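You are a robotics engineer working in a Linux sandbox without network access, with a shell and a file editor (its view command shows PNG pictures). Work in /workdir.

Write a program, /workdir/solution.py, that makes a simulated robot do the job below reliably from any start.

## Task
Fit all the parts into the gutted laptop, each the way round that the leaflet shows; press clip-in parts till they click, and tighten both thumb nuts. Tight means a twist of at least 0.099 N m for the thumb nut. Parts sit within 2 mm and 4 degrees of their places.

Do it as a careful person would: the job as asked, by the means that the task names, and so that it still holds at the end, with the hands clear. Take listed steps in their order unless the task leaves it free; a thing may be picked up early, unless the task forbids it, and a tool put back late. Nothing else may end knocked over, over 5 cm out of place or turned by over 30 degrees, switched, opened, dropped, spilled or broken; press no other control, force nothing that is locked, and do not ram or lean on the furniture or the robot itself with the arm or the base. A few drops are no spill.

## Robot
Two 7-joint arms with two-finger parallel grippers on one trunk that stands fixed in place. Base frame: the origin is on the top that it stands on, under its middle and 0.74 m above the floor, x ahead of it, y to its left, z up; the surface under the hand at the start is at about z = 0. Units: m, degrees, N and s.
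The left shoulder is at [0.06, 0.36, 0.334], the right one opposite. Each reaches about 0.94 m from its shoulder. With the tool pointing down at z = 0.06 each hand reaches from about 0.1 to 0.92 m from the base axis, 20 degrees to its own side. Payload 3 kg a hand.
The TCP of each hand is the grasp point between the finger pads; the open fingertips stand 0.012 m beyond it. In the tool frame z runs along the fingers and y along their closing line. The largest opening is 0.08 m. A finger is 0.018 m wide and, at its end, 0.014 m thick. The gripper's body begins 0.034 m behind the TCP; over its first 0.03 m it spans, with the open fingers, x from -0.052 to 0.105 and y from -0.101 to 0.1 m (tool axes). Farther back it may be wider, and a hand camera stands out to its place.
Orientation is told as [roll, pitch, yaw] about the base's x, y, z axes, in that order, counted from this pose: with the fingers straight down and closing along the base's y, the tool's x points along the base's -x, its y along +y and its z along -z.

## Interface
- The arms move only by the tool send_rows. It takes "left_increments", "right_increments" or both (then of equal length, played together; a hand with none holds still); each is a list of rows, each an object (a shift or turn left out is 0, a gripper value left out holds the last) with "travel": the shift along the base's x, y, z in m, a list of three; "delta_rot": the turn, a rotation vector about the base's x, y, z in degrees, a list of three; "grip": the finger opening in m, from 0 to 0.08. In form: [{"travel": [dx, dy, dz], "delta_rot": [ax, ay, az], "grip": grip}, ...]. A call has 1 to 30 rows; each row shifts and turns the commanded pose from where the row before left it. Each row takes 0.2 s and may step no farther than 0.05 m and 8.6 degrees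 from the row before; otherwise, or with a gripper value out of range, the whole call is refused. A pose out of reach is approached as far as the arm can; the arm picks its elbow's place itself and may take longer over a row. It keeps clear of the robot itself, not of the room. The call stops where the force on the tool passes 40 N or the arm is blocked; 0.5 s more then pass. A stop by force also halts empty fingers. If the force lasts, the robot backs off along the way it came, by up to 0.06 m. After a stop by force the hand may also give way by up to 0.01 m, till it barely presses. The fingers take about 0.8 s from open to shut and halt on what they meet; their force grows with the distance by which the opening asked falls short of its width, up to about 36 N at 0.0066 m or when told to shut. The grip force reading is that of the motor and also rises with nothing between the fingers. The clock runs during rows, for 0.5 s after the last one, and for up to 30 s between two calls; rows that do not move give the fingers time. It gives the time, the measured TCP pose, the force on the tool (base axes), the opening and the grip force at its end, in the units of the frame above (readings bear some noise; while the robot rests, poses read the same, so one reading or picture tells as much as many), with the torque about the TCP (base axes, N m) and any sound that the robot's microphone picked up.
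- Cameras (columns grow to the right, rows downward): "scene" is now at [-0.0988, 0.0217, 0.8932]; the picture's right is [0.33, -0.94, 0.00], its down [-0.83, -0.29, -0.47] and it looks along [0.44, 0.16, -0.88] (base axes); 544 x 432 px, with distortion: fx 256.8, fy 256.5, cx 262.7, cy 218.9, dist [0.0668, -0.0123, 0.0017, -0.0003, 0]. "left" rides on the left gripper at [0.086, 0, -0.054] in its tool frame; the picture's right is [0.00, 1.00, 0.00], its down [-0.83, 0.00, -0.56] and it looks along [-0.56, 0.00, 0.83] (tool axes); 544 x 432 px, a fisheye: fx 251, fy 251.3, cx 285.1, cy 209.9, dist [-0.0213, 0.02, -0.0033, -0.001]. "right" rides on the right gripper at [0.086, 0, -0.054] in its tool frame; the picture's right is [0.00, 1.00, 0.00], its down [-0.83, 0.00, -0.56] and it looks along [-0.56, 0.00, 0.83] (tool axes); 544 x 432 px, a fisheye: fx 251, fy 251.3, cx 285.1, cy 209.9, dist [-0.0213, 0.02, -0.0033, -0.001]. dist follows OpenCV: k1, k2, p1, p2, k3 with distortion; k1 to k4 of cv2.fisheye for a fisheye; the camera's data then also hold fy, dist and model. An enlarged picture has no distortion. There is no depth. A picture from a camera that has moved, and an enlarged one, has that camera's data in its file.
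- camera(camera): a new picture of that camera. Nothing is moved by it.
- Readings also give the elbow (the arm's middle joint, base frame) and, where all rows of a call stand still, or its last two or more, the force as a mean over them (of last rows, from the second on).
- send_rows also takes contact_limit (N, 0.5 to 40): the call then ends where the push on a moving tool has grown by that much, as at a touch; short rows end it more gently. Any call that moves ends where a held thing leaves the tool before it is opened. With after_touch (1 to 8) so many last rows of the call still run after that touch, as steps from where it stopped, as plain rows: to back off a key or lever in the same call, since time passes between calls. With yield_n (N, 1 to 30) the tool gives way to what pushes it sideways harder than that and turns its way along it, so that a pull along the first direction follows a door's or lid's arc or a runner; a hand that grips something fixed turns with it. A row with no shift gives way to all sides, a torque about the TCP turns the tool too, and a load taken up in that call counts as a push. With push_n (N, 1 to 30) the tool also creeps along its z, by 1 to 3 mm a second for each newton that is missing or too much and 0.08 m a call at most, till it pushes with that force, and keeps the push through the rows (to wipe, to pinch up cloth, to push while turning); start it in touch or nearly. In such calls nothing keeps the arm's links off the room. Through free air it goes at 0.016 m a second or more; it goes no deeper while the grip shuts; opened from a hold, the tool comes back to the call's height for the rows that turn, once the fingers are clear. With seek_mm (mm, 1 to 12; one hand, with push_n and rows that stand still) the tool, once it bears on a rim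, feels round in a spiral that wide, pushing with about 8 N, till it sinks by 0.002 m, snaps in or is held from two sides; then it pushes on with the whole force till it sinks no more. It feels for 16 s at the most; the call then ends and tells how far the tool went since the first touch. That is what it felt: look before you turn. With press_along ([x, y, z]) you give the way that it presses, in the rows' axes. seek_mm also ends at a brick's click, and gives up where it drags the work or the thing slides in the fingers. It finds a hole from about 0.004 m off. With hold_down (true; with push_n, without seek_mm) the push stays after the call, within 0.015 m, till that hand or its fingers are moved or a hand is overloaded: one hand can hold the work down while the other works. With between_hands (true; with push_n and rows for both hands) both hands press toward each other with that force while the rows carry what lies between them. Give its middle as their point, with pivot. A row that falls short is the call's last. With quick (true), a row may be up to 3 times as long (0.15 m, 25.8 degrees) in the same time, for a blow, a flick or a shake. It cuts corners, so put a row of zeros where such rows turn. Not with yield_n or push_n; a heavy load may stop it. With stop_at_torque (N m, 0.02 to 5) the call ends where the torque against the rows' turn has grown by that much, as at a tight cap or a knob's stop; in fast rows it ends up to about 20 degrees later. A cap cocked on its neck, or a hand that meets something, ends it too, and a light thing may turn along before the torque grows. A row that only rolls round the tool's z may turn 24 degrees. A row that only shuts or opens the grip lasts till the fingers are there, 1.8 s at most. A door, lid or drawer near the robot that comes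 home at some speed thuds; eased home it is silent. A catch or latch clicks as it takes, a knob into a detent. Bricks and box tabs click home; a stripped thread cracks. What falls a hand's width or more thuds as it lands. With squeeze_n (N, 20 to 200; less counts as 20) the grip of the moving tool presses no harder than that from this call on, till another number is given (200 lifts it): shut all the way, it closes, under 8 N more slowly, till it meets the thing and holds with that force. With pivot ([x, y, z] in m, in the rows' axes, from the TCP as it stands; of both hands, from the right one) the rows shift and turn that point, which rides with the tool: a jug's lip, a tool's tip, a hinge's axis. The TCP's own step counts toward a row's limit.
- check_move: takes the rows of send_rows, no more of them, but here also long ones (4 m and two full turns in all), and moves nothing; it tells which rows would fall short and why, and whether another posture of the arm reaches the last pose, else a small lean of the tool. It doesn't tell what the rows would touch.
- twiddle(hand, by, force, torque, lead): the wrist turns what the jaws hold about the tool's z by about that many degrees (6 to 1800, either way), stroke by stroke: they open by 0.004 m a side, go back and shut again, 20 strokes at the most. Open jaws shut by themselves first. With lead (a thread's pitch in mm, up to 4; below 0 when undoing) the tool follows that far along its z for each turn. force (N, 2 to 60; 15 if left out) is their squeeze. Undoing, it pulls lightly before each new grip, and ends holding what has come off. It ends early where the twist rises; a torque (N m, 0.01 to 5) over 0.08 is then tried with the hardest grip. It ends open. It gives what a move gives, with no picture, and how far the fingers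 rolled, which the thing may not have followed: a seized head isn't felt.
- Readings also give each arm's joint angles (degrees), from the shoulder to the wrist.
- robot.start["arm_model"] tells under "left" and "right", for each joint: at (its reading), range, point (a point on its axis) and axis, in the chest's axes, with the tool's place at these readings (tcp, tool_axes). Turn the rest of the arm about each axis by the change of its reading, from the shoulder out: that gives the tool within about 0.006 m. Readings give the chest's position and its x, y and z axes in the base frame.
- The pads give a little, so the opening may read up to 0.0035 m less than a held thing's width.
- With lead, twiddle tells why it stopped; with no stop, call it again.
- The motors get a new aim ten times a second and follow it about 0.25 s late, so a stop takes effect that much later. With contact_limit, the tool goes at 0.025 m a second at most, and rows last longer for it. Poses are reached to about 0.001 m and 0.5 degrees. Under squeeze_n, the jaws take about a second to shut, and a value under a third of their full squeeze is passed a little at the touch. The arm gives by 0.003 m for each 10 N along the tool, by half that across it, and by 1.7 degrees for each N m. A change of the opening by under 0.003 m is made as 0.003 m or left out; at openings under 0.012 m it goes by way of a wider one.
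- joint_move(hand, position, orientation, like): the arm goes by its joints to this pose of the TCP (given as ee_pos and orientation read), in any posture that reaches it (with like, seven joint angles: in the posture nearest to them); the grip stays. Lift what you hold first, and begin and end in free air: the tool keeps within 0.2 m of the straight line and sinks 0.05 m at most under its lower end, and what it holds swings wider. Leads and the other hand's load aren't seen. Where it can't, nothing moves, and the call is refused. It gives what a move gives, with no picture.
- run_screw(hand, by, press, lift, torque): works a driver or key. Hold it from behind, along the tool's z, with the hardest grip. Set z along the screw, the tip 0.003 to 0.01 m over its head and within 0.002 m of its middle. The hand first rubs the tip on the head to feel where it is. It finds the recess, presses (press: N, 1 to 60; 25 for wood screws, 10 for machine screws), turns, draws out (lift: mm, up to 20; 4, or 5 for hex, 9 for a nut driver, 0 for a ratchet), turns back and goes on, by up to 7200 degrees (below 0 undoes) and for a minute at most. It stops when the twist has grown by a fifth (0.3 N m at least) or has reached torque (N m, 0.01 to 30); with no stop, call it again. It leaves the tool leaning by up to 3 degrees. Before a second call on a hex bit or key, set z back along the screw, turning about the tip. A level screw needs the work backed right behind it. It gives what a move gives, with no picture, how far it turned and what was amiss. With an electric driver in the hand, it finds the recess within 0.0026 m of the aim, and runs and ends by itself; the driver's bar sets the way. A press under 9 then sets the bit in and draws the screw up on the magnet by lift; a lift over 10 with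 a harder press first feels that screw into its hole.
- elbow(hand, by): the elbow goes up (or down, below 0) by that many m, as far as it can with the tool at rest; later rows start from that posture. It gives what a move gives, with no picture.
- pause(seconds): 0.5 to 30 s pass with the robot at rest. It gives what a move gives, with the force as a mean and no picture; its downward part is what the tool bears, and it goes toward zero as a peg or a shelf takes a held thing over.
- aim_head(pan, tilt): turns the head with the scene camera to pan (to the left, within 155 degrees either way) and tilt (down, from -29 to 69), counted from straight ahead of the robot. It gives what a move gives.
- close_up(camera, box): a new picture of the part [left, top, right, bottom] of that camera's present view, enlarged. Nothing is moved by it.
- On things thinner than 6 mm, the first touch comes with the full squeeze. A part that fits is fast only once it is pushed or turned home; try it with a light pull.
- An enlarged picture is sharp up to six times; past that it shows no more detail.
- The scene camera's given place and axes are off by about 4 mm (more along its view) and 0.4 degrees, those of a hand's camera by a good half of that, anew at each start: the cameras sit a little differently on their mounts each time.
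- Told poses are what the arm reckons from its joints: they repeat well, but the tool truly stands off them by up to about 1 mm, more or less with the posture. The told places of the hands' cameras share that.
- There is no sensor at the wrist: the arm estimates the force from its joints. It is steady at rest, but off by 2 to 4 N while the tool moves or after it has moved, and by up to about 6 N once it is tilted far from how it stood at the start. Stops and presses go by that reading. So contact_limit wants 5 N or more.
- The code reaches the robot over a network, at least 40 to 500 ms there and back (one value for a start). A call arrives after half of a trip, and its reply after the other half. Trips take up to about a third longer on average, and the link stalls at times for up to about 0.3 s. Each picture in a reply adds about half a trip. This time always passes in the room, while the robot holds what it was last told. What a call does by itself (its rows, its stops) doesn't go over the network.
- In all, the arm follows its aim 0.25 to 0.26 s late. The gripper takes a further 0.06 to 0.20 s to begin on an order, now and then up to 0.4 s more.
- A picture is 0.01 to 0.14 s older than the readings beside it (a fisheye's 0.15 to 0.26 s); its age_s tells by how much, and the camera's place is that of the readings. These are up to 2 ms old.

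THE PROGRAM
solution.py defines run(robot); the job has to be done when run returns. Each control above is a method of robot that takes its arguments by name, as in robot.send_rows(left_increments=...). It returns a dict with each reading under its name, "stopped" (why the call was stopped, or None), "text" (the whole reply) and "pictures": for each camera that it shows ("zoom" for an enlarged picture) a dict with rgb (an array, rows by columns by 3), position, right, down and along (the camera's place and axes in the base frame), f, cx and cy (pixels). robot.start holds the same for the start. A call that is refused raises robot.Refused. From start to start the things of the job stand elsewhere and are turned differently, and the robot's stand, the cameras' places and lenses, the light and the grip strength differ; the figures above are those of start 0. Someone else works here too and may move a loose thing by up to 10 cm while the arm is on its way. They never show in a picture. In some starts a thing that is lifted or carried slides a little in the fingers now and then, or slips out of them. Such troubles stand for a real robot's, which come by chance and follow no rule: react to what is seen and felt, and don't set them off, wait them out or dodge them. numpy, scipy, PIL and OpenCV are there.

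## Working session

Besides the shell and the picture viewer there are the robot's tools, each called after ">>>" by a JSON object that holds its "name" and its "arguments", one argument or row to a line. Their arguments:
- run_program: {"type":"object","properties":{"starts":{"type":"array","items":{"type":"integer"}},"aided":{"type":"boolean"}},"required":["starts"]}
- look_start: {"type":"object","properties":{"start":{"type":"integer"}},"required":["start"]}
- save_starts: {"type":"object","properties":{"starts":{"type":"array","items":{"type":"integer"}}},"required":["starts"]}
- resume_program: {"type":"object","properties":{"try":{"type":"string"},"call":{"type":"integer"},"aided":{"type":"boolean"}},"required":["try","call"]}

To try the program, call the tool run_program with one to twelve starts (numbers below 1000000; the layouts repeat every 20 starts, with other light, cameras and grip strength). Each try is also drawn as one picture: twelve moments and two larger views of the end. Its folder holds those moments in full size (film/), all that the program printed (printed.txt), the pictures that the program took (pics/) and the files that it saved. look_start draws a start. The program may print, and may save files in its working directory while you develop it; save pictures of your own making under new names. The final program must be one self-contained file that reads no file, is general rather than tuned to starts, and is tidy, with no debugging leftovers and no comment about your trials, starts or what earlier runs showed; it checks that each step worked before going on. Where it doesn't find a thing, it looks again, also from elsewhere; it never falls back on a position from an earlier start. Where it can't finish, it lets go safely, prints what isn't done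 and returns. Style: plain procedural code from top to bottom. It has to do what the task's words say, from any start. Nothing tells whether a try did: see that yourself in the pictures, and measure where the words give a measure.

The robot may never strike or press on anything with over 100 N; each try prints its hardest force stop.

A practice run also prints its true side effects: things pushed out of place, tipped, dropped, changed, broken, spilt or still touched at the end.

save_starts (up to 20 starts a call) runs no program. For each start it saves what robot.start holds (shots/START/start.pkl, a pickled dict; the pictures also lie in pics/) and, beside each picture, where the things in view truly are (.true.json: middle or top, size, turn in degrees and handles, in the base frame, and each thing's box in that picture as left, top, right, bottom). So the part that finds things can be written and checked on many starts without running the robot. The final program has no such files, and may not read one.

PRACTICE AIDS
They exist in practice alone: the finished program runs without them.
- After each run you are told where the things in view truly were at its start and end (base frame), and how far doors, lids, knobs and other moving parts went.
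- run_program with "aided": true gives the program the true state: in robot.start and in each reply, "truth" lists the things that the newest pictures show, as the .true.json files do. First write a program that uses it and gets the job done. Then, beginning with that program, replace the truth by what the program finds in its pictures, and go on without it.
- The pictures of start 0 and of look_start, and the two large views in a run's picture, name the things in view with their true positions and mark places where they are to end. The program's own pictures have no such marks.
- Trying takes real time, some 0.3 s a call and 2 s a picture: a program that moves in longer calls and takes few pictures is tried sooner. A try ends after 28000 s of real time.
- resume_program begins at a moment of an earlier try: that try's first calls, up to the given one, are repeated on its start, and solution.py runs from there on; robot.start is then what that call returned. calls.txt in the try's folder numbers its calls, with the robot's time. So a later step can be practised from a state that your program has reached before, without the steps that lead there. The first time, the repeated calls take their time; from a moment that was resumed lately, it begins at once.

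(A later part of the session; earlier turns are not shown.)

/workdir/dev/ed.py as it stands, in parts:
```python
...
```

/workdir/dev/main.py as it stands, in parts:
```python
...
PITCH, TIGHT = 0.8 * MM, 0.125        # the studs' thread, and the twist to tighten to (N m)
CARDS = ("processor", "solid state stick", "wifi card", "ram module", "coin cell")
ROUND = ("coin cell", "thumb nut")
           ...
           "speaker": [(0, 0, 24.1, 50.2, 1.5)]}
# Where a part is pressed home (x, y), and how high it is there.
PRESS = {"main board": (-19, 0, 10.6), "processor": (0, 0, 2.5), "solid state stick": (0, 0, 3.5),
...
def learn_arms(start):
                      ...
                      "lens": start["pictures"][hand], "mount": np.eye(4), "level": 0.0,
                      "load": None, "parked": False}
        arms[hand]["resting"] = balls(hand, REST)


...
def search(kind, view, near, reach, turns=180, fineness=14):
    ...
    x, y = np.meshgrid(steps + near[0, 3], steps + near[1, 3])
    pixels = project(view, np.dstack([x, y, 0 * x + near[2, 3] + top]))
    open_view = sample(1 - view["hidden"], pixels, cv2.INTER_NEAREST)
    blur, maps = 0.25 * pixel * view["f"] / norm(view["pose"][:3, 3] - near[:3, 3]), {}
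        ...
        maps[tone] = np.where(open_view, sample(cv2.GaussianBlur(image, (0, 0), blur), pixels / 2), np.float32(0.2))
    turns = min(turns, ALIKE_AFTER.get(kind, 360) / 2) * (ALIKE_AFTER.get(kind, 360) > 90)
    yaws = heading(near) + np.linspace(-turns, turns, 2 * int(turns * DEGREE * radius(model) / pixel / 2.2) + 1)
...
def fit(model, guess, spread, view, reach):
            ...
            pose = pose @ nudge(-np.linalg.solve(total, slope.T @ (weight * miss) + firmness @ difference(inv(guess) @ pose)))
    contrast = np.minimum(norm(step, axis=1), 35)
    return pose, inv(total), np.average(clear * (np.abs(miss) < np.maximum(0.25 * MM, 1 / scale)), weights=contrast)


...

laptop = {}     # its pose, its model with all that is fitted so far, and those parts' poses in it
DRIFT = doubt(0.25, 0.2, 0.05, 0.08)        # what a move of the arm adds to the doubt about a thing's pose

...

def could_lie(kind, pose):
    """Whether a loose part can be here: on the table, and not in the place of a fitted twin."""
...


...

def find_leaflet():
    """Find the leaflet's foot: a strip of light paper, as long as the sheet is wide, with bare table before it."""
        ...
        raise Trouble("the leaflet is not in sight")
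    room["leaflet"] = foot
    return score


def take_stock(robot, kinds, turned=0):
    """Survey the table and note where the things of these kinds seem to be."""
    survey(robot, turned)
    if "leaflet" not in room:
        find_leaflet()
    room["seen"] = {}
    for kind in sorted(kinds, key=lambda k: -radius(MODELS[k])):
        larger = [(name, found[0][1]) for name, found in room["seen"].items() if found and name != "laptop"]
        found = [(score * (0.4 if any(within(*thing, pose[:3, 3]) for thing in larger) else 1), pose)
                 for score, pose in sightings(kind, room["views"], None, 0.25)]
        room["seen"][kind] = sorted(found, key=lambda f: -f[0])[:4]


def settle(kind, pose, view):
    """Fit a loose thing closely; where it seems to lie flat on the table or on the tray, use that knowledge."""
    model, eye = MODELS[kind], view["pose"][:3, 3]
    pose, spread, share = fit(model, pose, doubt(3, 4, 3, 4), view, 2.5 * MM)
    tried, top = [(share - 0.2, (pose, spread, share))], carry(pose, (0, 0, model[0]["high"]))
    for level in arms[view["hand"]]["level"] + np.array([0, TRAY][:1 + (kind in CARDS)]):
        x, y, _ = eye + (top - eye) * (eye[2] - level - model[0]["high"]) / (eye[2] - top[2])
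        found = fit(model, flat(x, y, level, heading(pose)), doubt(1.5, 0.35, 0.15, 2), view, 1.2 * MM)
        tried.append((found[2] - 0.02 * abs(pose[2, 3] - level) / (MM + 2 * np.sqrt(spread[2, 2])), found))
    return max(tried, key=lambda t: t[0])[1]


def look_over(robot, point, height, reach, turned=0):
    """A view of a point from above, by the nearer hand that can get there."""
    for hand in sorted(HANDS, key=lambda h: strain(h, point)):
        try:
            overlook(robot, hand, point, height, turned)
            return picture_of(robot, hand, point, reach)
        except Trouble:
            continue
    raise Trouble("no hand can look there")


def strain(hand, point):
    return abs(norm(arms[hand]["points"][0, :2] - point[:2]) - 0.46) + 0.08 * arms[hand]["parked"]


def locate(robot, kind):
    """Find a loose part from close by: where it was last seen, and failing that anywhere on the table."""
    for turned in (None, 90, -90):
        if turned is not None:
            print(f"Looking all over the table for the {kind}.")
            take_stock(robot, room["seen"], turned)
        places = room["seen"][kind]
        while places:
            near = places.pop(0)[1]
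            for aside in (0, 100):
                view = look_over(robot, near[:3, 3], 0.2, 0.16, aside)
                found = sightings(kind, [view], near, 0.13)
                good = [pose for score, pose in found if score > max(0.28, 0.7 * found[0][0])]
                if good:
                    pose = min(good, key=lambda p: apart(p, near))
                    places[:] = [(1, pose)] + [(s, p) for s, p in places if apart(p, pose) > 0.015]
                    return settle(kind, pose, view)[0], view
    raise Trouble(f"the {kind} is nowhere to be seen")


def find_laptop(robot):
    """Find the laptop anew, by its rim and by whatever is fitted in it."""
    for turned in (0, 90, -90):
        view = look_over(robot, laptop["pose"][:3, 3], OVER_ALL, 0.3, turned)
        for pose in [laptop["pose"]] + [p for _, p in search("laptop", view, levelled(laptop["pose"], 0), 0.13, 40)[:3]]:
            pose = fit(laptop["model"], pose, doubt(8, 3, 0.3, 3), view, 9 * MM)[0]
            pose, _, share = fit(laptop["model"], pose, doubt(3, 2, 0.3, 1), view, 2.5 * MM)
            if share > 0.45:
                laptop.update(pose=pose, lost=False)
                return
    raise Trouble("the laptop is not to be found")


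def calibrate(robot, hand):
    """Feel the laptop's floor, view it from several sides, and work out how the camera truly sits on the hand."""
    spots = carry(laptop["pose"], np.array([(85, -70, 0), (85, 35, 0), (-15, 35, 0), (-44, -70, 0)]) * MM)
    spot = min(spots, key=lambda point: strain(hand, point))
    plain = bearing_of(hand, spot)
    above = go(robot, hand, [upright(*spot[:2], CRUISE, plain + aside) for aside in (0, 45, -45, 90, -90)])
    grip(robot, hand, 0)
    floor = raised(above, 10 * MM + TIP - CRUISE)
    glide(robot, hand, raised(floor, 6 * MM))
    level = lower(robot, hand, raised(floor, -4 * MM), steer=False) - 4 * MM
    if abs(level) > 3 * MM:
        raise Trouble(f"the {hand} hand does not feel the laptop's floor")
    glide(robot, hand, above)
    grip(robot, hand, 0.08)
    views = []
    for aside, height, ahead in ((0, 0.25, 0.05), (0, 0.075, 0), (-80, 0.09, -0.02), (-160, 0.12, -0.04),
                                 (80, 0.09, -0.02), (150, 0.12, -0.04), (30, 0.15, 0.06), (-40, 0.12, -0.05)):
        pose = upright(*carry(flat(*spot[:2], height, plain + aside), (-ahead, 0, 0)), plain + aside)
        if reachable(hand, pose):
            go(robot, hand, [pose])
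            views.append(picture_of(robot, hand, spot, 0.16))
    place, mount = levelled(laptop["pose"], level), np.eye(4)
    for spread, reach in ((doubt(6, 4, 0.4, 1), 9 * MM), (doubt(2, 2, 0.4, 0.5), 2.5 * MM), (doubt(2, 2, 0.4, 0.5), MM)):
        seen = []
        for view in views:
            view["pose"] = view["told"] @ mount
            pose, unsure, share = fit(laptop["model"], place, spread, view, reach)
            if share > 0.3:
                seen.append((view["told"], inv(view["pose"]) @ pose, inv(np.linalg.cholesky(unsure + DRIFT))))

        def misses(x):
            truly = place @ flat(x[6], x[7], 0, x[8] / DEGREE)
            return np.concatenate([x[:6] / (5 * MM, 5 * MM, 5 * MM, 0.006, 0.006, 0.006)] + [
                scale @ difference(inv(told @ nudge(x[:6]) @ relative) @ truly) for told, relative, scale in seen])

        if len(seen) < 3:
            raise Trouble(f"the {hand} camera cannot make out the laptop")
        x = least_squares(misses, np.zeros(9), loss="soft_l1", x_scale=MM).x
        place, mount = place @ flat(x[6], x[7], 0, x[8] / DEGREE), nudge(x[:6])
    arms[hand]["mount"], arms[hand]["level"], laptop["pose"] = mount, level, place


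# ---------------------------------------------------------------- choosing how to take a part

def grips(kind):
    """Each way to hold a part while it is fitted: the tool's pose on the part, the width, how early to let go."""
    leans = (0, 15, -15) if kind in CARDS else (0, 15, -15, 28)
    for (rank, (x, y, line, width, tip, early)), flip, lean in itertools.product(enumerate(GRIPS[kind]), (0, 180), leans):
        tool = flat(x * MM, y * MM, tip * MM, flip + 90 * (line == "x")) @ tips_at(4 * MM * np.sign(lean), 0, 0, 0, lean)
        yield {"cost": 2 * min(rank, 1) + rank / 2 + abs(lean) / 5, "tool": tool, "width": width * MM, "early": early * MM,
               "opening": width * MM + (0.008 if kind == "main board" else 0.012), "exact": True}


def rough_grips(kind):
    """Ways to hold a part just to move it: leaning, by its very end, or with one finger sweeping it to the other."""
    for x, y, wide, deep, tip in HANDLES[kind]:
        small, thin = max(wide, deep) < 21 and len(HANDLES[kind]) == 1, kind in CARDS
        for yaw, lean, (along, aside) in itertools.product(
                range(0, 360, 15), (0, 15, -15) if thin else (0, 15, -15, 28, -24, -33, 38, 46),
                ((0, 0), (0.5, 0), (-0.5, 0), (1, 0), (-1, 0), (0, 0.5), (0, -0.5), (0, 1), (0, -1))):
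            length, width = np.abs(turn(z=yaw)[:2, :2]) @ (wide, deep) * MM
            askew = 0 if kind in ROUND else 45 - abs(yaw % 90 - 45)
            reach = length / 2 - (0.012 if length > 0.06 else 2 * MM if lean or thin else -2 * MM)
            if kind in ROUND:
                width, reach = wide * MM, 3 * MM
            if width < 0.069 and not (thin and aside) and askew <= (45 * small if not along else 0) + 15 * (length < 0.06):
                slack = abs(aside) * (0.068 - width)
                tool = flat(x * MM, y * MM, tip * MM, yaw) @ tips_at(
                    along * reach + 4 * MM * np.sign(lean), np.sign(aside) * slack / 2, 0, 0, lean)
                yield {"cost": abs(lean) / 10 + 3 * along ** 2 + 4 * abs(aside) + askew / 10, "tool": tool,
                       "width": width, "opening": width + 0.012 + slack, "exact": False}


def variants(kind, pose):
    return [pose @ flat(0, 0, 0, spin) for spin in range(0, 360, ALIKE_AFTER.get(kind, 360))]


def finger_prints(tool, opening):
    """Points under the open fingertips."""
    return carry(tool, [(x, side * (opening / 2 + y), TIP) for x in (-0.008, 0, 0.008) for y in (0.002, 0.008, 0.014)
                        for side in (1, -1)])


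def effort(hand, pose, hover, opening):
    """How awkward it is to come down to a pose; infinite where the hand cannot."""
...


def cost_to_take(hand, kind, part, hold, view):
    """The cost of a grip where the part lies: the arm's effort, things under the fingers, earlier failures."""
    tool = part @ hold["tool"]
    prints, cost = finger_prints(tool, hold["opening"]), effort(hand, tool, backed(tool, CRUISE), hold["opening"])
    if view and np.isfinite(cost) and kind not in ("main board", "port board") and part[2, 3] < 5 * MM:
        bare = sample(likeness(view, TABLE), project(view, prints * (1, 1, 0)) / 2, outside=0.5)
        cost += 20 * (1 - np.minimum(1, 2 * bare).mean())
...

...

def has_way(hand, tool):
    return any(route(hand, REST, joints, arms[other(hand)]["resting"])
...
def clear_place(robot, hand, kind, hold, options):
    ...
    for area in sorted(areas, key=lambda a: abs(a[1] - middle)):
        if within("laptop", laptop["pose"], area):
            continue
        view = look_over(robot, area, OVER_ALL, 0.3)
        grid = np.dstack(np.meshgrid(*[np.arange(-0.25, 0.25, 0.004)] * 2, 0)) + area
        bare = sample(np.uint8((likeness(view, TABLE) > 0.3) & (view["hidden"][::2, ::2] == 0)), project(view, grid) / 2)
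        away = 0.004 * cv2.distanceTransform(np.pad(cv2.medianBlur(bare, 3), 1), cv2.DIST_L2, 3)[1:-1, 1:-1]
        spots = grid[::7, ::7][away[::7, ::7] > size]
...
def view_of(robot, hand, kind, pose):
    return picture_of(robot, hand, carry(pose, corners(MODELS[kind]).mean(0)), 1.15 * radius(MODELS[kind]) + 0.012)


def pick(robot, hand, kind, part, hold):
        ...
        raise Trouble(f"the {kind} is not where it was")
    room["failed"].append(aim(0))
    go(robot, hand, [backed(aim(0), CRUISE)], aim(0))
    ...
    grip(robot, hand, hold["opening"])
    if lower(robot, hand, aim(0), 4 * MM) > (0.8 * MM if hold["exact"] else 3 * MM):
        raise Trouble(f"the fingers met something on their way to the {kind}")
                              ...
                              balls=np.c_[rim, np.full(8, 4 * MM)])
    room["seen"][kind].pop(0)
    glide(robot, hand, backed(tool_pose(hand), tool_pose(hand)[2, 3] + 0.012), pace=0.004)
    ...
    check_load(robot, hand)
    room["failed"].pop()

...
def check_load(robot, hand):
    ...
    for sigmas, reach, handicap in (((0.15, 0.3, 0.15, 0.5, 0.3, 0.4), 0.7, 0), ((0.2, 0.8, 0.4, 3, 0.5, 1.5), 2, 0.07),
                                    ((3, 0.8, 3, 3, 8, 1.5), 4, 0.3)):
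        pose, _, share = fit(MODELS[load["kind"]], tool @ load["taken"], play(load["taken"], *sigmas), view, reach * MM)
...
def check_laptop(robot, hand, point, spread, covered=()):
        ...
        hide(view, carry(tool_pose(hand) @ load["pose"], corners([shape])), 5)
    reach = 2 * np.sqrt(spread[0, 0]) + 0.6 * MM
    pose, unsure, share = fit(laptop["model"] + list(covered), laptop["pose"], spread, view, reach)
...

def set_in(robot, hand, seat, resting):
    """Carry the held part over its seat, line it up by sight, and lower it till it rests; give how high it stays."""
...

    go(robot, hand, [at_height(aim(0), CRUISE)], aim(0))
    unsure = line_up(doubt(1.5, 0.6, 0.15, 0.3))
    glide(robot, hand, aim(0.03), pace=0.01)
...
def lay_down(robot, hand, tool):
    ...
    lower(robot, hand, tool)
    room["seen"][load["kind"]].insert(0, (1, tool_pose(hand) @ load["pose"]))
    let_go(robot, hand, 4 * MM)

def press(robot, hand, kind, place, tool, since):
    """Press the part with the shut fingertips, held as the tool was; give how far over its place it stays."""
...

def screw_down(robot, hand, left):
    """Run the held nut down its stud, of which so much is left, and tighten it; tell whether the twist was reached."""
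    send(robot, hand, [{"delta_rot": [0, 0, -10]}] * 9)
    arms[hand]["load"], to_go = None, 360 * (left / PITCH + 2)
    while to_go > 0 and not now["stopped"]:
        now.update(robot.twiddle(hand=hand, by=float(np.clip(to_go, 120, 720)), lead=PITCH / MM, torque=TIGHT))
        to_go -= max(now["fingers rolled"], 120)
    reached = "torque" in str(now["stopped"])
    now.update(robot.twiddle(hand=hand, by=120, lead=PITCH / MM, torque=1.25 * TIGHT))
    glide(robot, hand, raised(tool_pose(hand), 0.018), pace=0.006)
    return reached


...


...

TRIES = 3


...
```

View /workdir/o.png

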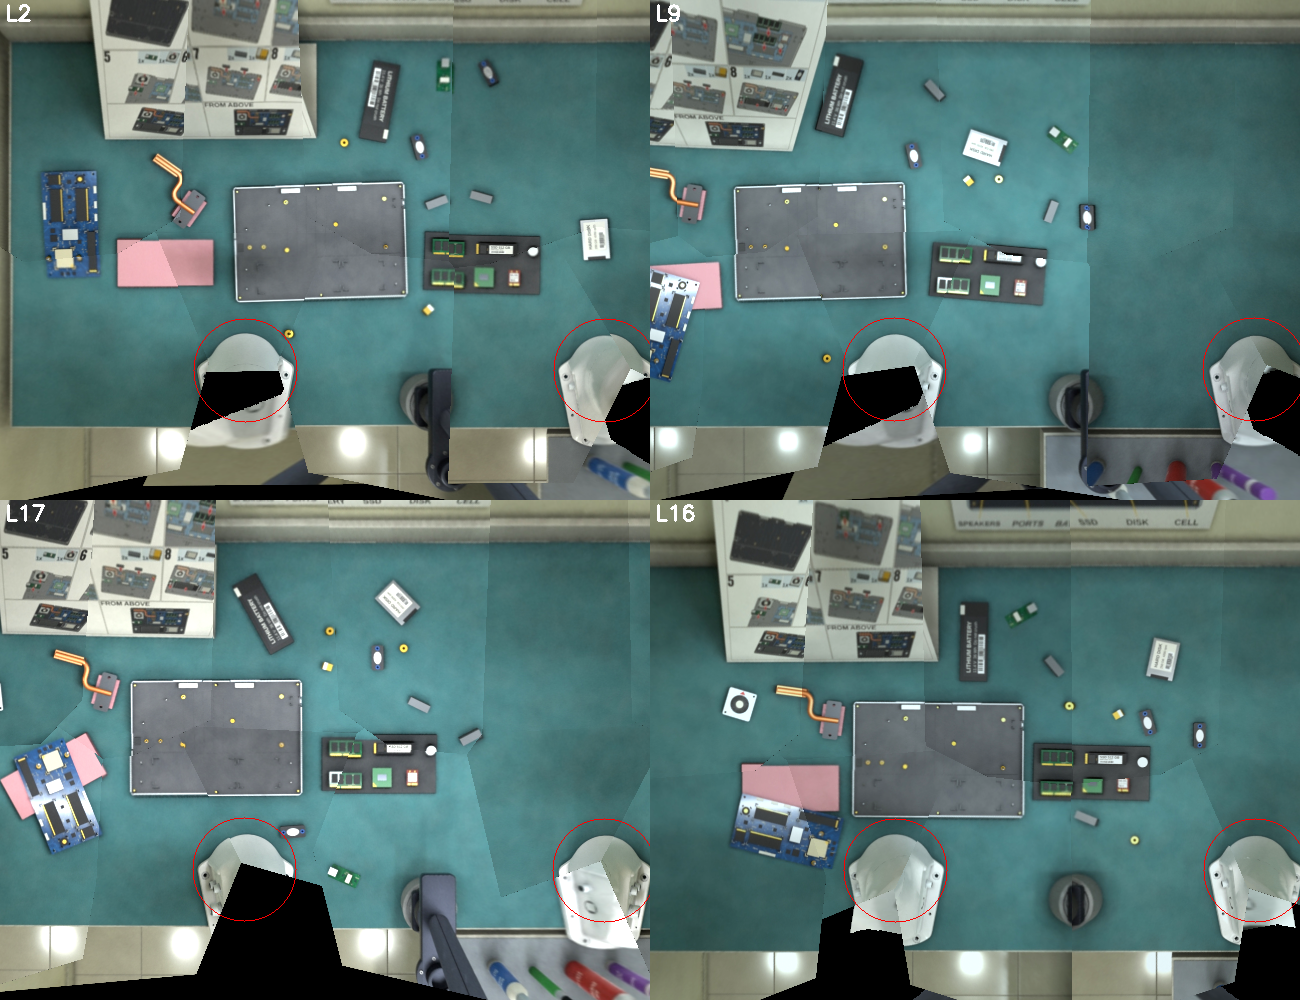

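```bash
cd /workdir && cp -r src src_043 && python - <<'E'
exec(open('/workdir/dev/ed.py').read())
# ---- models
between(M,'# Where a part is pressed home',None,'''# How high each part is where the fingers take it.
SIDES = {"main board": 10.6, "port board": 7.8, "heat sink": 15.5}
# The flat top on which a thing is pressed or drawn along: where (x, y), how high, and how far from there it extends.
TOPS = {"laptop": (13, 34, 10, 0, 0), "main board": (-19, 0, 10.6, 5, 8), "processor": (0, 0, 2.5, 5, 3),
        "solid state stick": (0, 0, 3.5, 10, 4), "wifi card": (0, 0, 3.5, 5, 5), "ram module": (0, 0, 3.27, 22, 5),
        "coin cell": (0, 0, 2.85, 5, 5), "cooling fan": (0, 0, 9.9, 18, 18), "port board": (10.5, 0, 7.8, 2, 5),
        "heat sink": (0, 0, 15.5, 8, 2), "thumb nut": (0, 0, 9, 3, 3), "hinge cover": (0, 0, 10.2, 14, 3),
        "charging jack": (0, 0, 11.3, 4, 3), "hard disk": (0, 0, 8.9, 22, 15), "battery": (0, 0, 8.4, 45, 15),
        "speaker": (0, 0, 9.5, 5, 15)}
''')
# ---- finding
sub(F,"np.minimum(norm(step, axis=1), 35)","np.minimum(norm(step, axis=1), 60)")
sub(F,'''    pixels = project(view, np.dstack([x, y, 0 * x + near[2, 3] + top]))
''','''    grid = np.dstack([x, y, 0 * x + near[2, 3] + top])
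    pixels = project(view, grid)
''')
sub(F,'''    turns = min(turns, ALIKE''','''    maps["ground"] = np.maximum(maps["ground"], np.float32(0.6 * in_laptop(grid) * (kind != "laptop")))
    turns = min(turns, ALIKE''')
# ---- locating
sub(L,'''laptop = {}     # its pose, its model with all that is fitted so far, and those parts' poses in it
''','''laptop = {"fitted": [], "lost": False, "slid": np.zeros(3)}     # also its pose, and its relief seen from above
''')
between(L,'def could_lie','def find_leaflet','''def in_laptop(point, margin=0.0):
    return "pose" in laptop and within("laptop", laptop["pose"], point, margin)


def add_to_laptop(shapes):
    """Let the laptop's model grow by what has been fitted."""
    MODELS["laptop"] = MODELS["laptop"] + shapes
    laptop["relief"] = np.maximum(paint(MODELS["laptop"], lambda p: p[..., :2] / MM + 200, (400, 400))[1], 0)


def ground_at(points):
    """The height of the table, or of the laptop and its fitted parts, under each point."""
    return sample(laptop["relief"], carry(inv(laptop["pose"]), points)[:, :2] / MM + 200, cv2.INTER_NEAREST)[:, 0]


def could_lie(kind, pose):
    """Whether a loose part can be here: on the table, and not in the place of a fitted twin."""
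    twins = [laptop["pose"] @ place for name, place in laptop["fitted"] if name == kind]
    return pose[0, 3] > room["front"] - 0.02 and room_gap(pose[None, :3, 3])[0] > 0 \\
        and all(apart(pose, twin) > 0.015 for twin in twins)


def with_backdrop(view):
    """Note with the view how the laptop alone would look in it."""
    if "backdrop" not in view:
        view["backdrop"] = paint(MODELS["laptop"], lambda p: project(view, carry(laptop["pose"], p)),
                                 view["hidden"].shape)[0]
        view["expected"] = dict(view, rgb=view["backdrop"] / arms[view["hand"]]["gain"], maps={})
    return view


def outline_fit(kind, pose, view, aslant):
    """Fit a thing roughly, lying level or perhaps on something: (share of its edges found, pose)."""
    reach = max(3 * MM, radius(MODELS[kind]) / 20)
    best = fit(MODELS[kind], pose, doubt(4, 5, 4 if kind == "main board" else 0.5, 6), view, reach)[::-2]
    for x, y in ((0, 0), (12, 0), (-12, 0), (0, 12), (0, -12)) * (aslant and best[0] < 0.7):
        tilted, _, share = fit(MODELS[kind], pose @ frame(axes=turn(x, y)), doubt(4, 5, 8, 6), view, reach)
        best = max(best, (share - 0.05, tilted), key=lambda b: b[0])
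    return best


def sightings(kind, views, near, reach):
    """Where the views show a loose thing of this kind, on the table or in the laptop, surest first: (score, pose)."""
    level = max(near[2, 3], 0) if near is not None else TRAY if kind in CARDS else 5 * MM * (kind == "main board")
    found = []
    for view, inside in itertools.product(views, (False, True)):
        start = flat(*(view["point"] if near is None else near[:3, 3])[:2], TRAY if inside else level, -90)
        if not inside or in_laptop(start[:3, 3], reach):
            for score, pose in search(kind, view, start, reach, 40 if kind == "laptop" else 180)[:12]:
                if could_lie(kind, pose) and in_laptop(pose[:3, 3]) == inside:
                    usual = search(kind, with_backdrop(view)["expected"], pose, 4 * MM, 5) if inside else []
                    found.append((score - (usual[0][0] if usual else 0), pose, view))
    checked = []
    for rank, (score, pose, view) in enumerate(sorted(found, key=lambda f: -f[0])[:12]):
        share, pose = outline_fit(kind, pose, view, rank < 3 and "pose" in laptop)
        checked.append((score * share, pose))
    distinct = []
    for score, pose in sorted(checked, key=lambda f: -f[0]):
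        if score > 0.15 and all(apart(pose, better) > 0.015 for _, better in distinct):
            distinct.append((score, pose))
    return distinct


''')
sub(L,'''    room["leaflet"] = foot
    return score
''','''    room["leaflet"] = foot
''')
between(L,'def take_stock','def look_over','''def take_stock(robot, kinds, turned=0):
    """Survey the table and note where the things of these kinds seem to be."""
    survey(robot, turned)
    if "leaflet" not in room:
        find_leaflet()
    larger = []
    for kind in sorted(kinds, key=lambda k: -radius(MODELS[k])):
        found = [(score * (0.4 if any(within(*thing, pose[:3, 3]) for thing in larger) else 1), pose)
                 for score, pose in sightings(kind, room["views"], None, 0.25)]
        seen[kind] = sorted(found, key=lambda f: -f[0])[:4]
        larger += [(kind, pose) for _, pose in seen[kind][:1] if kind != "laptop"]


def settle(kind, pose, view):
    """Fit a loose thing closely; where it seems to lie flat on the table or on the tray, use that knowledge."""
    model, eye = MODELS[kind], view["pose"][:3, 3]
    pose, spread, share = fit(model, pose, doubt(3, 4, 3, 4), view, 2.5 * MM)
    tried, top = [(share - 0.2, (pose, spread, share))], carry(pose, (0, 0, model[0]["high"]))
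    levels = [] if in_laptop(pose[:3, 3]) else [0, TRAY] if kind in CARDS else [0]
    for level in np.add(levels, arms[view["hand"]]["level"]):
        x, y, _ = eye + (top - eye) * (eye[2] - level - model[0]["high"]) / (eye[2] - top[2])
        found = fit(model, flat(x, y, level, heading(pose)), doubt(1.5, 0.35, 0.15, 2), view, 1.2 * MM)
        tried.append((found[2] - 0.02 * abs(pose[2, 3] - level) / (MM + 2 * np.sqrt(spread[2, 2])), found))
    return max(tried, key=lambda t: t[0])[1]


''')
between(L,'def look_over','def strain','''def look_over(robot, point, height, reach, turned=0):
    """A view of a point from above, by the handier arm that can get there; None if neither can."""
    for hand in sorted(HANDS, key=lambda h: strain(h, point)):
        try:
            overlook(robot, hand, point, height, turned)
            return picture_of(robot, hand, point, reach)
        except Trouble as trouble:
            print(f"Looking with the other hand: {trouble}.")
    return None


''')
between(L,'def locate','def calibrate','''def locate(robot, kind):
    """Find a loose part from close by: where it was last seen, and failing that anywhere on the table."""
    for turned in (None, 90, -90):
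        if turned is not None:
            print(f"Looking all over the table for the {kind}.")
            take_stock(robot, [kind], turned)
        while seen[kind]:
            near = seen[kind].pop(0)[1]
            for aside, height in ((0, 0.2), (100, 0.16)):
                view = look_over(robot, near[:3, 3], height, 0.16, aside)
                found = sightings(kind, [with_backdrop(view)], near, 0.13) if view else []
                good = [pose for score, pose in found if score > max(0.28, 0.7 * found[0][0])]
                if good:
                    pose = min(good, key=lambda p: apart(p, near))
                    seen[kind] = [(1, pose)] + [(s, p) for s, p in seen[kind] if apart(p, pose) > 0.015]
                    return settle(kind, pose, view)[0], view
    raise Trouble(f"the {kind} is nowhere to be seen")


def find_laptop(robot):
    """Find the laptop anew, by its rim and by whatever is fitted in it; give the view of it."""
    for turned in (0, 90, -90):
        view = look_over(robot, laptop["pose"][:3, 3], OVER_ALL, 0.3, turned)
        found = search("laptop", view, levelled(laptop["pose"], 0), 0.13, 40)[:3] + [(0, laptop["pose"])] if view else []
        for _, pose in found:
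            pose = fit(MODELS["laptop"], pose, doubt(8, 3, 0.3, 3), view, 9 * MM)[0]
            pose, _, share = fit(MODELS["laptop"], pose, doubt(3, 2, 0.3, 1), view, 2.5 * MM)
            if share > 0.5:
                laptop.update(pose=pose, lost=False)
                return view
    raise Trouble("the laptop is not to be found")


def measure_laptop(view, spread, covered=()):
    """Correct the laptop's pose by a view in which it should be near where it was; give the covariance."""
    reach = 2 * np.sqrt(spread[0, 0]) + 0.6 * MM
    pose, unsure, share = fit(MODELS["laptop"] + list(covered), laptop["pose"], spread, view, reach)
    laptop["lost"] = share < 0.35
    if laptop["lost"]:
        raise Trouble("the laptop is not where it was")
    laptop["pose"] = pose
    return unsure


''')
between(L,'def calibrate',None,'''def calibrate(robot, hand):
    """View the laptop from several sides, feel its floor, and work out how the camera truly sits on the hand."""
    spots = carry(laptop["pose"], np.array([(85, -70, 0), (85, 35, 0), (-15, 35, 0), (-44, -70, 0)]) * MM)
    spot = min(spots, key=lambda point: strain(hand, point) + (not reachable(hand, upright(*point[:2], 0.02, 0))) / 10)
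    plain, place, views = bearing_of(hand, spot), laptop["pose"], []
    for aside, height, ahead in ((0, 0.25, 0.05), (30, 0.15, 0.06), (80, 0.09, -0.02), (150, 0.12, -0.04),
                                 (-40, 0.12, -0.05), (-160, 0.12, -0.04), (-80, 0.09, -0.02), (0, 0.075, 0)):
        pose = upright(*carry(flat(*spot[:2], height, plain + aside), (-ahead, 0, 0)), plain + aside)
        if reachable(hand, pose):
            go(robot, hand, [pose])
            views.append(picture_of(robot, hand, spot, 0.16))
    above = go(robot, hand, [upright(*spot[:2], CRUISE, plain + aside) for aside in (0, 45, -45, 90, -90)])
    grip(robot, hand, 0)
    floor = raised(above, 10 * MM + TIP - CRUISE)
    glide(robot, hand, raised(floor, 0.022))
    level = lower(robot, hand, raised(floor, -4 * MM), steer=False) - 4 * MM
    glide(robot, hand, above)
    grip(robot, hand, 0.08)
    views.append(picture_of(robot, hand, spot, 0.16))
    place, mount, laptop["lost"] = levelled(place, level), np.eye(4), True
    if abs(level) > 3 * MM:
        raise Trouble(f"the {hand} hand does not feel the laptop's floor")
    for spread, reach in ((doubt(6, 4, 0.4, 1), 9 * MM), (doubt(2, 2, 0.4, 0.5), 2.5 * MM), (doubt(2, 2, 0.4, 0.5), MM)):
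        measured = []
        for view in views:
            view["pose"] = view["told"] @ mount
            pose, unsure, share = fit(MODELS["laptop"], place, spread, view, reach)
            if share > 0.3:
                measured.append((view["told"], inv(view["pose"]) @ pose, inv(np.linalg.cholesky(unsure + DRIFT))))

        def misses(x):
            truly = place @ flat(x[6], x[7], 0, x[8] / DEGREE)
            return np.concatenate([x[:6] / (5 * MM, 5 * MM, 5 * MM, 0.006, 0.006, 0.006)] + [
                scale @ difference(inv(told @ nudge(x[:6]) @ relative) @ truly) for told, relative, scale in measured])

        x = least_squares(misses, np.zeros(9), loss="soft_l1", x_scale=MM).x
        place, mount = place @ flat(x[6], x[7], 0, x[8] / DEGREE), nudge(x[:6])
    if len(measured) < max(3, len(views) - 2) or share < 0.3:
        raise Trouble(f"the {hand} camera does not see the laptop where it was")
    arms[hand].update(mount=mount, level=level, true=True)
    laptop.update(pose=place, lost=False)
''')
sub(L,'''DRIFT = ''','''seen = {}       # for each kind of part, where loose ones seem to be, the surest first: (score, pose)
DRIFT = ''')
sub(A,'''"load": None, "parked": False}''','''"true": False, "load": None, "parked": False}''')

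# ---- handling
between(H,'# ---------------------------------------------------------------- choosing','def variants','''# ---------------------------------------------------------------- choosing how to take a part

step = {"failed": []}       # the step in hand: the tool's poses that failed, who has put the part in its seat


def spare_depth(kind, tip):
    """By how much fingertips may stay over their aim and still hold the part."""
    return min(4, SIDES.get(kind, MODELS[kind][0]["high"] / MM) - tip - 1) * MM


def grips(kind):
    """Each way to hold a part while it is fitted: the tool's pose on the part, the width, how early to let go."""
    leans = (0, 15, -15) if kind in CARDS else (0, 15, -15, 28)
    for rank, (x, y, line, width, tip, early) in enumerate(GRIPS[kind]):
        for flip, lean in itertools.product((0, 180), leans):
            tool = flat(x * MM, y * MM, tip * MM, flip + 90 * (line == "x"))
            yield {"cost": 2 * min(rank, 1) + rank / 2 + abs(lean) / 5, "exact": True, "early": early * MM,
                   "tool": tool @ tips_at(4 * MM * np.sign(lean), 0, 0, 0, lean), "spare": spare_depth(kind, tip),
                   "width": width * MM, "opening": (width + (8 if kind == "main board" else 12)) * MM}


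def rough_grips(kind):
    """Ways to hold a part just to move it: leaning, by its very end, or with one finger sweeping it to the other."""
    for x, y, wide, deep, tip in HANDLES[kind]:
        small, thin = max(wide, deep) < 21 and len(HANDLES[kind]) == 1, kind in CARDS
        for yaw, lean, (along, aside) in itertools.product(
                range(0, 360, 15), (0, 15, -15) if thin else (0, 15, -15, 28, -24, -33, 38, 46),
                ((0, 0), (0.5, 0), (-0.5, 0), (1, 0), (-1, 0), (0, 0.5), (0, -0.5), (0, 1), (0, -1))):
            length, width = np.abs(turn(z=yaw)[:2, :2]) @ (wide, deep) * MM
            askew = 0 if kind in ROUND else 45 - abs(yaw % 90 - 45)
            reach = length / 2 - (0.012 if length > 0.06 else 2 * MM if lean or thin else -2 * MM)
            if kind in ROUND:
                width, reach = wide * MM, 3 * MM
            if width < 0.069 and not (thin and aside) and askew <= (45 * small if not along else 0) + 15 * (length < 0.06):
                slack = abs(aside) * (0.068 - width)
                tool = flat(x * MM, y * MM, tip * MM, yaw) @ tips_at(
                    along * reach + 4 * MM * np.sign(lean), np.sign(aside) * slack / 2, 0, 0, lean)
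                yield {"cost": abs(lean) / 10 + 3 * along ** 2 + 4 * abs(aside) + askew / 10, "exact": False,
                       "tool": tool, "spare": spare_depth(kind, tip), "width": width, "opening": width + 0.012 + slack}


def touches(kind, leans):
    """Ways to set the shut fingertips on a thing's top."""
    x, y, top, wide, deep = np.array(TOPS[kind]) * MM
    for yaw, lean, dx, dy in itertools.product(range(0, 360, 30), leans, (0, 1, -1), (0, 1, -1)):
        yield {"cost": abs(lean) / 8 + 3 * abs(dx) + 3 * abs(dy), "spare": 0, "opening": 0,
               "tool": tips_at(x + dx * wide, y + dy * deep, top, yaw, lean)}


def for_either_hand(holds):
    return sorted(((hold["cost"] + 0.5 * arms[hand]["parked"], hand, hold) for hold in holds for hand in HANDS),
                  key=lambda option: option[0])


def narrowed(kind, options):
    """The same options for a part that lies among other things, with the fingers barely open as well."""
    margin = (2.4 if kind in HEMMED_IN else 4) * MM
    narrow = [(cost + 1.5, hand, dict(hold, opening=hold["width"] + margin)) for cost, hand, hold in options
              if hold["opening"] < hold["width"] + 0.013]
    return sorted(options + narrow, key=lambda option: option[0])


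''')
between(H,'def finger_prints','def effort','''def undersides(tool, opening):
    """Points under the open fingertips, and under the hand's body where that comes as low."""
    tips = [(x, side * (opening / 2 + y), TIP) for x in (-0.008, 0, 0.008) for y in (0, 0.004, 0.008, 0.013)
            for side in (1, -1)]
    body = carry(tool, HAND_BALLS[:8, :3])[:, None] + HAND_BALLS[:8, 3, None, None] * np.array(
        [(0, 0, -1), (0.7, 0, -0.7), (-0.7, 0, -0.7), (0, 0.7, -0.7), (0, -0.7, -0.7)])
    return np.vstack([carry(tool, tips), body.reshape(-1, 3)])


''')
between(H,'def cost_to_take','def has_way','''def has_failed(tool):
    misses = [difference(inv(tool) @ failed) for failed in step["failed"]]
    return sum(norm(miss[:3]) < 6 * MM and norm(miss[3:]) < 0.2 for miss in misses)


def cost_to_take(hand, kind, part, hold, view):
    """The cost of a grip where the part lies: things under the hand, earlier failures, the arm's effort."""
    tool = part @ hold["tool"]
    points = undersides(tool, hold["opening"])
    blocked = max(0, (ground_at(points) + laptop["pose"][2, 3] - points[:, 2])[in_laptop(points)].max(initial=0))
    cost = blocked / MM + 10 * (blocked > hold["spare"] + MM) + 4 * has_failed(tool)
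    if view and part[2, 3] < 5 * MM:
        low = points[(points[:, 2] < 0.018) & ~within(kind, part, points, 3 * MM)] * (1, 1, 0)
        bare = sample(likeness(view, TABLE), project(view, low) / 2, outside=0.5) if len(low) else 1
        cost += 0.8 * np.sum(1 - np.minimum(1, 2 * bare))
    return cost + effort(hand, tool, backed(tool, CRUISE), hold["opening"])


def seatings(kind, seat, pose):
    """The grips with which each hand can set the part in its seat, with the laptop at this pose: (cost, hand, grip)."""
    found = []
    for cost, hand, hold in for_either_hand(grips(kind)):
        tool = pose @ seat @ hold["tool"]
        cost += effort(hand, tool, at_height(tool, CRUISE), hold["width"] + 4 * MM) + 3 * has_failed(tool)
        if np.isfinite(cost) and arms[hand]["true"]:
            found.append((cost, hand, hold))
    return sorted(found, key=lambda option: option[0])


''')
sub(H,'''        view = look_over(robot, area, OVER_ALL, 0.3)
''','''        view = look_over(robot, area, OVER_ALL, 0.3)
        if not view:
            continue
''')
sub(H,'''        if within("laptop", laptop["pose"], area):''','''        if in_laptop(area):''')
sub(H,'''    return picture_of(robot, hand, carry(pose, corners(MODELS[kind]).mean(0)), 1.15 * radius(MODELS[kind]) + 0.012)
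''','''    middle = carry(pose, corners(MODELS[kind]).mean(0))
    return with_backdrop(picture_of(robot, hand, middle, 1.15 * radius(MODELS[kind]) + 0.012))
''')
sub(H,'''        tool = part @ hold["tool"]
        sunk = arms[hand]["level"] + 0.2 * MM - finger_prints(tool, hold["opening"])[:, 2].min()
        return backed(tool, tool[2, 3] + max(sunk, 0) + height)
''','''        tool = part @ hold["tool"]
        return backed(tool, tool[2, 3] + height)
''')
sub(H,'room["failed"].append(aim(0))','step["failed"].append(aim(0))')
sub(H,'room["failed"].pop()','step["failed"].pop()')
sub(H,'''    if lower(robot, hand, aim(0), 4 * MM) > (0.8 * MM if hold["exact"] else 3 * MM):''','''    if lower(robot, hand, aim(0), 3.5 * MM) > hold["spare"]:''')
sub(H,'room["seen"][kind].pop(0)','seen[kind].pop(0)')
sub(H,'((3, 0.8, 3, 3, 8, 1.5), 4, 0.3)','((1.5, 0.8, 3, 3, 8, 1.5), 4, 0.25)')
between(H,'''    reach = 2 * np.sqrt(spread[0, 0]) + 0.6 * MM''','def set_in','''    return measure_laptop(view, spread, covered)


''')
sub(H,'''    go(robot, hand, [at_height(aim(0), CRUISE)], aim(0))
    unsure = line_up''','''    step["failed"].append(laptop["pose"] @ seat @ load["tool"])
    go(robot, hand, [at_height(aim(0), CRUISE)], aim(0))
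    unsure = line_up''')
sub(H,'room["seen"][load["kind"]].insert','seen[load["kind"]].insert')
between(H,'def press','def screw_down','''def touch(robot, kind, pose, leans):
    """Set a hand's shut fingertips on the top of a thing: (hand, the tool's pose on the top, the force before)."""
    _, hand, _, hold = best_plan(kind, [pose], for_either_hand(touches(kind, leans)))
    if not hand:
        raise Trouble(f"no hand can touch the {kind}")
    tool = pose @ hold["tool"]
    step["failed"].append(tool)
    go(robot, hand, [backed(tool, CRUISE)], tool)
    grip(robot, hand, 0)
    glide(robot, hand, backed(tool, tool[2, 3] + 0.014), pace=0.015)
    lower(robot, hand, backed(tool, tool[2, 3] + 6 * MM), 4 * MM)
    rest = force(hand)
    lower(robot, hand, raised(tool, -2.5 * MM), steer=False)
    return hand, tool, rest


def press(robot, kind, place):
    """Press a part in its place; tell whether it is home."""
    hand, tool, rest = touch(robot, kind, laptop["pose"] @ place, (0, 15, -15, 28))
    gap = push(robot, hand, rest, 32 if kind in CLIP_IN else 12, step["heard"]) - tool[2, 3]
    glide(robot, hand, backed(tool, tool[2, 3] + 0.02), pace=0.01)
    return snapped(step["heard"]) if kind in CLIP_IN else gap < 1.5 * MM


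def drag(robot, kind, pose, shifts):
    """Bear on a thing and draw it over the table, by the first of these shifts that the hand can make."""
    hand, tool, _ = touch(robot, kind, pose, (0, 15, -15, 28, -24, -33, 38, 46))
    for shift in shifts:
        joints = solve(hand, frame(shift) @ tool, posture(hand))
        if joints is not None and min(hand_gap(frame(share * shift) @ tool, 0) for share in (0.2, 0.5, 1)) > 0:
            send(robot, hand, rows_to(hand, frame(shift) @ tool_pose(hand), 3 * MM), push_n=10, press_along=[0, 0, -1])
            break
    glide(robot, hand, raised(tool_pose(hand), 0.012), pace=0.006)
    rise(robot, hand)


def elbow_room(points):
    """How far the nearest of these points is from the room's things and from the arms' feet."""
    feet = np.array([arms[hand]["points"][0, :2] for hand in HANDS])
    return min(room_gap(points).min(), norm(points[:, None, :2] - feet, axis=2).min() - 0.09)


def draw_out(robot, kind, part):
    """Draw a part that cannot be gripped where it lies toward the open table."""
    def crowding(shift):
        points = carry(frame(shift) @ part, corners(MODELS[kind]))
        return -elbow_room(points) - elbow_room(points.mean(0, keepdims=True)) + 0.1 * in_laptop(points, 0.01).any()

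    shifts = sorted((turn(z=way) @ (0.05, 0, 0) for way in range(0, 360, 20)), key=crowding)
    drag(robot, kind, part, shifts[:6])


def slide_laptop(robot, steps):
    """Slide the laptop a little, over bare table, where that makes the seats of these steps easier to reach."""
    view, start = find_laptop(robot), laptop["pose"]
    rim = carry(start, edge_points([block(0, 0, 345, 235, 0, 0, FLOOR)])[::10, :3])

    def hardship(shift):
        swept = np.vstack([rim + share * shift for share in (0.5, 1)])
        bare = sample(likeness(view, TABLE), project(view, swept[~in_laptop(swept, 0.008)]) / 2) if shift.any() else 1
        costs = [seatings(kind, seat, frame(shift) @ start) for kind, seat in steps]
        return sum(c[0][0] if c else 30 for c in costs) + 25 * np.sum(bare < 0.15) / len(rim) \\
            + 100 * (elbow_room(rim + shift) < min(0.005, elbow_room(rim)))

    shifts = [turn(z=way) @ (SLIDE, 0, 0) - laptop["slid"] for way in range(0, 360, 30)]
    costs = [hardship(shift) if norm(shift) > 0.015 else np.inf for shift in shifts]
    if min(costs) < hardship(np.zeros(3)) - 2:
        kind, place = laptop["fitted"][0] if laptop["fitted"] else ("laptop", np.eye(4))
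        laptop["lost"] = True
        drag(robot, kind, start @ place, [shifts[np.argmin(costs)]])
        find_laptop(robot)
        laptop["slid"] += (laptop["pose"][:3, 3] - start[:3, 3]) * (1, 1, 0)


''')
between(H,'def screw_down',None,'''def screw_down(robot, hand, left):
    """Run the nut down its stud, of which so much is left, and tighten it; tell whether the twist was reached."""
    send(robot, hand, [{"delta_rot": [0, 0, -10]}] * 9)
    arms[hand]["load"], to_go = None, 360 * (left / PITCH + 2)
    while to_go > 0 and not now["stopped"]:
        now.update(robot.twiddle(hand=hand, by=float(np.clip(to_go, 120, 720)), lead=PITCH / MM, torque=TIGHT))
        to_go -= max(now["fingers rolled"], 120)
    now.update(robot.twiddle(hand=hand, by=120, lead=PITCH / MM, torque=1.25 * TIGHT))
    reached = "torque" in str(now["stopped"])
    glide(robot, hand, raised(tool_pose(hand), 0.018), pace=0.006)
    return reached


def tighten_again(robot, seat, place):
    """Come down over a nut that stands on its stud and go on turning it; tell whether the twist was reached."""
    _, hand, hold = next(o for o in seatings("thumb nut", seat, laptop["pose"]) if tilt(o[2]["tool"]) < 1)
    tool = laptop["pose"] @ frame(place[:3, 3]) @ hold["tool"]
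    go(robot, hand, [at_height(tool, CRUISE)], tool)
    grip(robot, hand, hold["width"] + 8 * MM)
    lower(robot, hand, tool)
    return screw_down(robot, hand, max(0, place[2, 3] - seat[2, 3]))


def inspect(robot, hand, kind, seat, over):
    """Where the part lies in the laptop, if that is in its seat and about so far over it; else None."""
    point, expected = (laptop["pose"] @ seat)[:3, 3], raised(seat, over)
    for turned in heading(tool_pose(hand)) - bearing_of(hand, point) + np.array([0, 120]):
        overlook(robot, hand, point, 0.1, turned)
        grip(robot, hand, 0.06)
        check_laptop(robot, hand, point, doubt(1.2, 0.6, 0.15, 0.3), moved(MODELS[kind], expected, False))
        view = view_of(robot, hand, kind, laptop["pose"] @ expected)
        spread = doubt(1.5, 2 if kind == "thumb nut" else 0.7, 1.5, 2)
        pose, _, share = fit(MODELS[kind], laptop["pose"] @ expected, spread, view, 2 * MM + over / 2)
        place = inv(laptop["pose"]) @ pose
        if share > 0.42 and apart(place, seat) < 1.7 * MM and abs(heading(place)) < 3.5 and tilt(place) < 6:
            return place
    return None
''')
sub(M,'''CARDS = (''','''SLIDE = 0.04                          # how far the laptop may be slid from where it stands
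CARDS = (''')
between(R,'TRIES = 3',None,'''TRIES = 7


def look_round(robot):
    """Measure the room, lift the hands over everything, and find the laptop and the parts."""
    measure_room(robot)
    for hand in HANDS:
        tool = tool_pose(hand)
        glide(robot, hand, frame((-0.02 * (tool[0, 3] > 0.4), 0, max(0, OVER_ALL - tool[2, 3]))) @ tool)
    take_stock(robot, ["laptop", *GRIPS], 90 * ("laptop" in seen))
    if not seen["laptop"]:
        raise Trouble("the laptop is not in sight")
    laptop["pose"] = seen["laptop"][0][1]
    seen["cooling fan"] += [(0, levelled(pose, 0)) for _, pose in seen["main board"][:1]]
    add_to_laptop([])


def take(robot, kind, seat):
    """Find the part and pick it up in a grip that suits its seat, moving it out of a corner first if need be."""
    for bother in (6, 10, 15, 25):
        part, view = locate(robot, kind)
        options, rough = seatings(kind, seat, laptop["pose"]), for_either_hand(rough_grips(kind))
        least, among = options[0][0], in_laptop(part[:3, 3], 0.03)
        cost, hand, pose, hold = best_plan(kind, variants(kind, part), narrowed(kind, options) if among else options, view)
        if cost > least + bother:
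            fetch = best_plan(kind, [part], narrowed(kind, rough) if among else rough, view, cost - least - bother)
            hand, pose, hold = fetch[1:] if fetch[1] else (hand, pose, hold)
        if not hand:
            draw_out(robot, kind, part)
        elif hold["exact"]:
            pick(robot, hand, kind, pose, hold)
            return hand
        else:
            place = clear_place(robot, hand, kind, hold, options)
            pick(robot, hand, kind, pose, hold)
            lay_down(robot, hand, place @ hold["tool"])
    raise Trouble(f"the {kind} cannot be brought within a good grip")


def bring(robot, kind, seat):
    """Take a part and leave it in its seat; a nut is screwed down at once."""
    options = seatings(kind, seat, laptop["pose"])
    if not options or options[0][0] > 5 and not step["failed"]:
        slide_laptop(robot, seats()[len(laptop["fitted"]):][:4])
    if not seatings(kind, seat, laptop["pose"]):
        raise Trouble(f"no hand reaches the place of the {kind}")
    hand = take(robot, kind, seat)
    step.update(heard=len(sounds), pressed=0, tight=False, over=0)
    if kind == "thumb nut":
        left = set_in(robot, hand, raised(seat, 3 * MM), 4 * MM) + 3 * MM
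        step["hand"] = hand
        step["tight"] = screw_down(robot, hand, left)
    else:
        left = set_in(robot, hand, seat, arms[hand]["load"]["early"] + (4.5 * MM if kind in CLIP_IN else 1.5 * MM))
        step.update(hand=hand, over=min(left, 2 * MM) * (kind in CLIP_IN))
        let_go(robot, hand, 1.2 * MM if kind in HEMMED_IN else 3 * MM)


def fit_part(robot, kind, seat):
    """Bring a part to its seat unless it lies there already, see that it lies right, and make it fast."""
    if not step["hand"]:
        bring(robot, kind, seat)
    place = inspect(robot, step["hand"], kind, seat, step["over"])
    if place is None and (snapped(step["heard"]) and kind in CLIP_IN or step["tight"]):
        place = seat
    if place is None or step["pressed"] > 2:
        step["hand"] = None
        seen[kind].insert(0, (1, laptop["pose"] @ seat))
        raise Trouble(f"the {kind} does not lie right in its place")
    if kind == "thumb nut":
        step["tight"] = step["tight"] and place[2, 3] < seat[2, 3] + 1.5 * MM or tighten_again(robot, seat, place)
        home = step["tight"]
    else:
        step["pressed"] += 1
        home = kind == "heat sink" and place[2, 3] < seat[2, 3] + 1.5 * MM or press(robot, kind, levelled(place, seat[2, 3]))
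    if not home:
        raise Trouble(f"the {kind} does not go home")
    laptop["fitted"].append((kind, levelled(place, seat[2, 3])))
    add_to_laptop(moved(MODELS[kind], laptop["fitted"][-1][1]))


def recover(robot):
    """Put back what is still held, note where a part that slipped out has fallen, and lift the hands."""
    for hand in HANDS:
        load = arms[hand]["load"]
        if holding(hand):
            lay_down(robot, hand, load["home"])
        elif load:
            fallen, arms[hand]["load"] = tool_pose(hand) @ load["pose"], None
            if load["exact"] and norm((fallen - laptop["pose"] @ step["seat"])[:3, 3]) < 0.025:
                step["hand"] = hand
            else:
                seen[load["kind"]].insert(0, (1, levelled(fallen, 0)))
        rise(robot, hand)
    if laptop["lost"]:
        find_laptop(robot)


def persist(robot, tries, action, *arguments):
    """Try an action till it works, putting things in order before each try; tell whether it worked."""
    for _ in range(tries):
        try:
            recover(robot)
            action(robot, *arguments)
            return True
        except Trouble as trouble:
            print(f"Trouble: {trouble}.")
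    return False


def seats():
    return [(kind, frame(np.array(foot) * MM)) for kind, *foot in STEPS]


def get_ready(robot):
    now.update(robot.start)
    learn_arms(robot.start)
    return persist(robot, 2, look_round) and sum(persist(robot, 3, calibrate, hand) for hand in HANDS[::-1]) > 0


def do_step(robot, kind, seat):
    step.update(seat=seat, failed=[], hand=None, heard=len(sounds), pressed=0, tight=False, over=0)
    return persist(robot, TRIES, fit_part, kind, seat)


def run(robot):
    if get_ready(robot):
        for kind, seat in seats():
            if not do_step(robot, kind, seat):
                break
    for hand in HANDS:
        if not persist(robot, 2, park, hand) and arms[hand]["load"]:
            lower(robot, hand, at_height(tool_pose(hand), TIP))
            let_go(robot, hand, 4 * MM)
    for kind, _ in seats()[len(laptop["fitted"]):]:
        print(f"Not done: the {kind}.")
''')
E
grep -n 'laptop\["model"\]\|room\["seen"\]\|room\["failed"\]\|PRESS\|finger_prints' src/*.py
```

```text
(no output)
```

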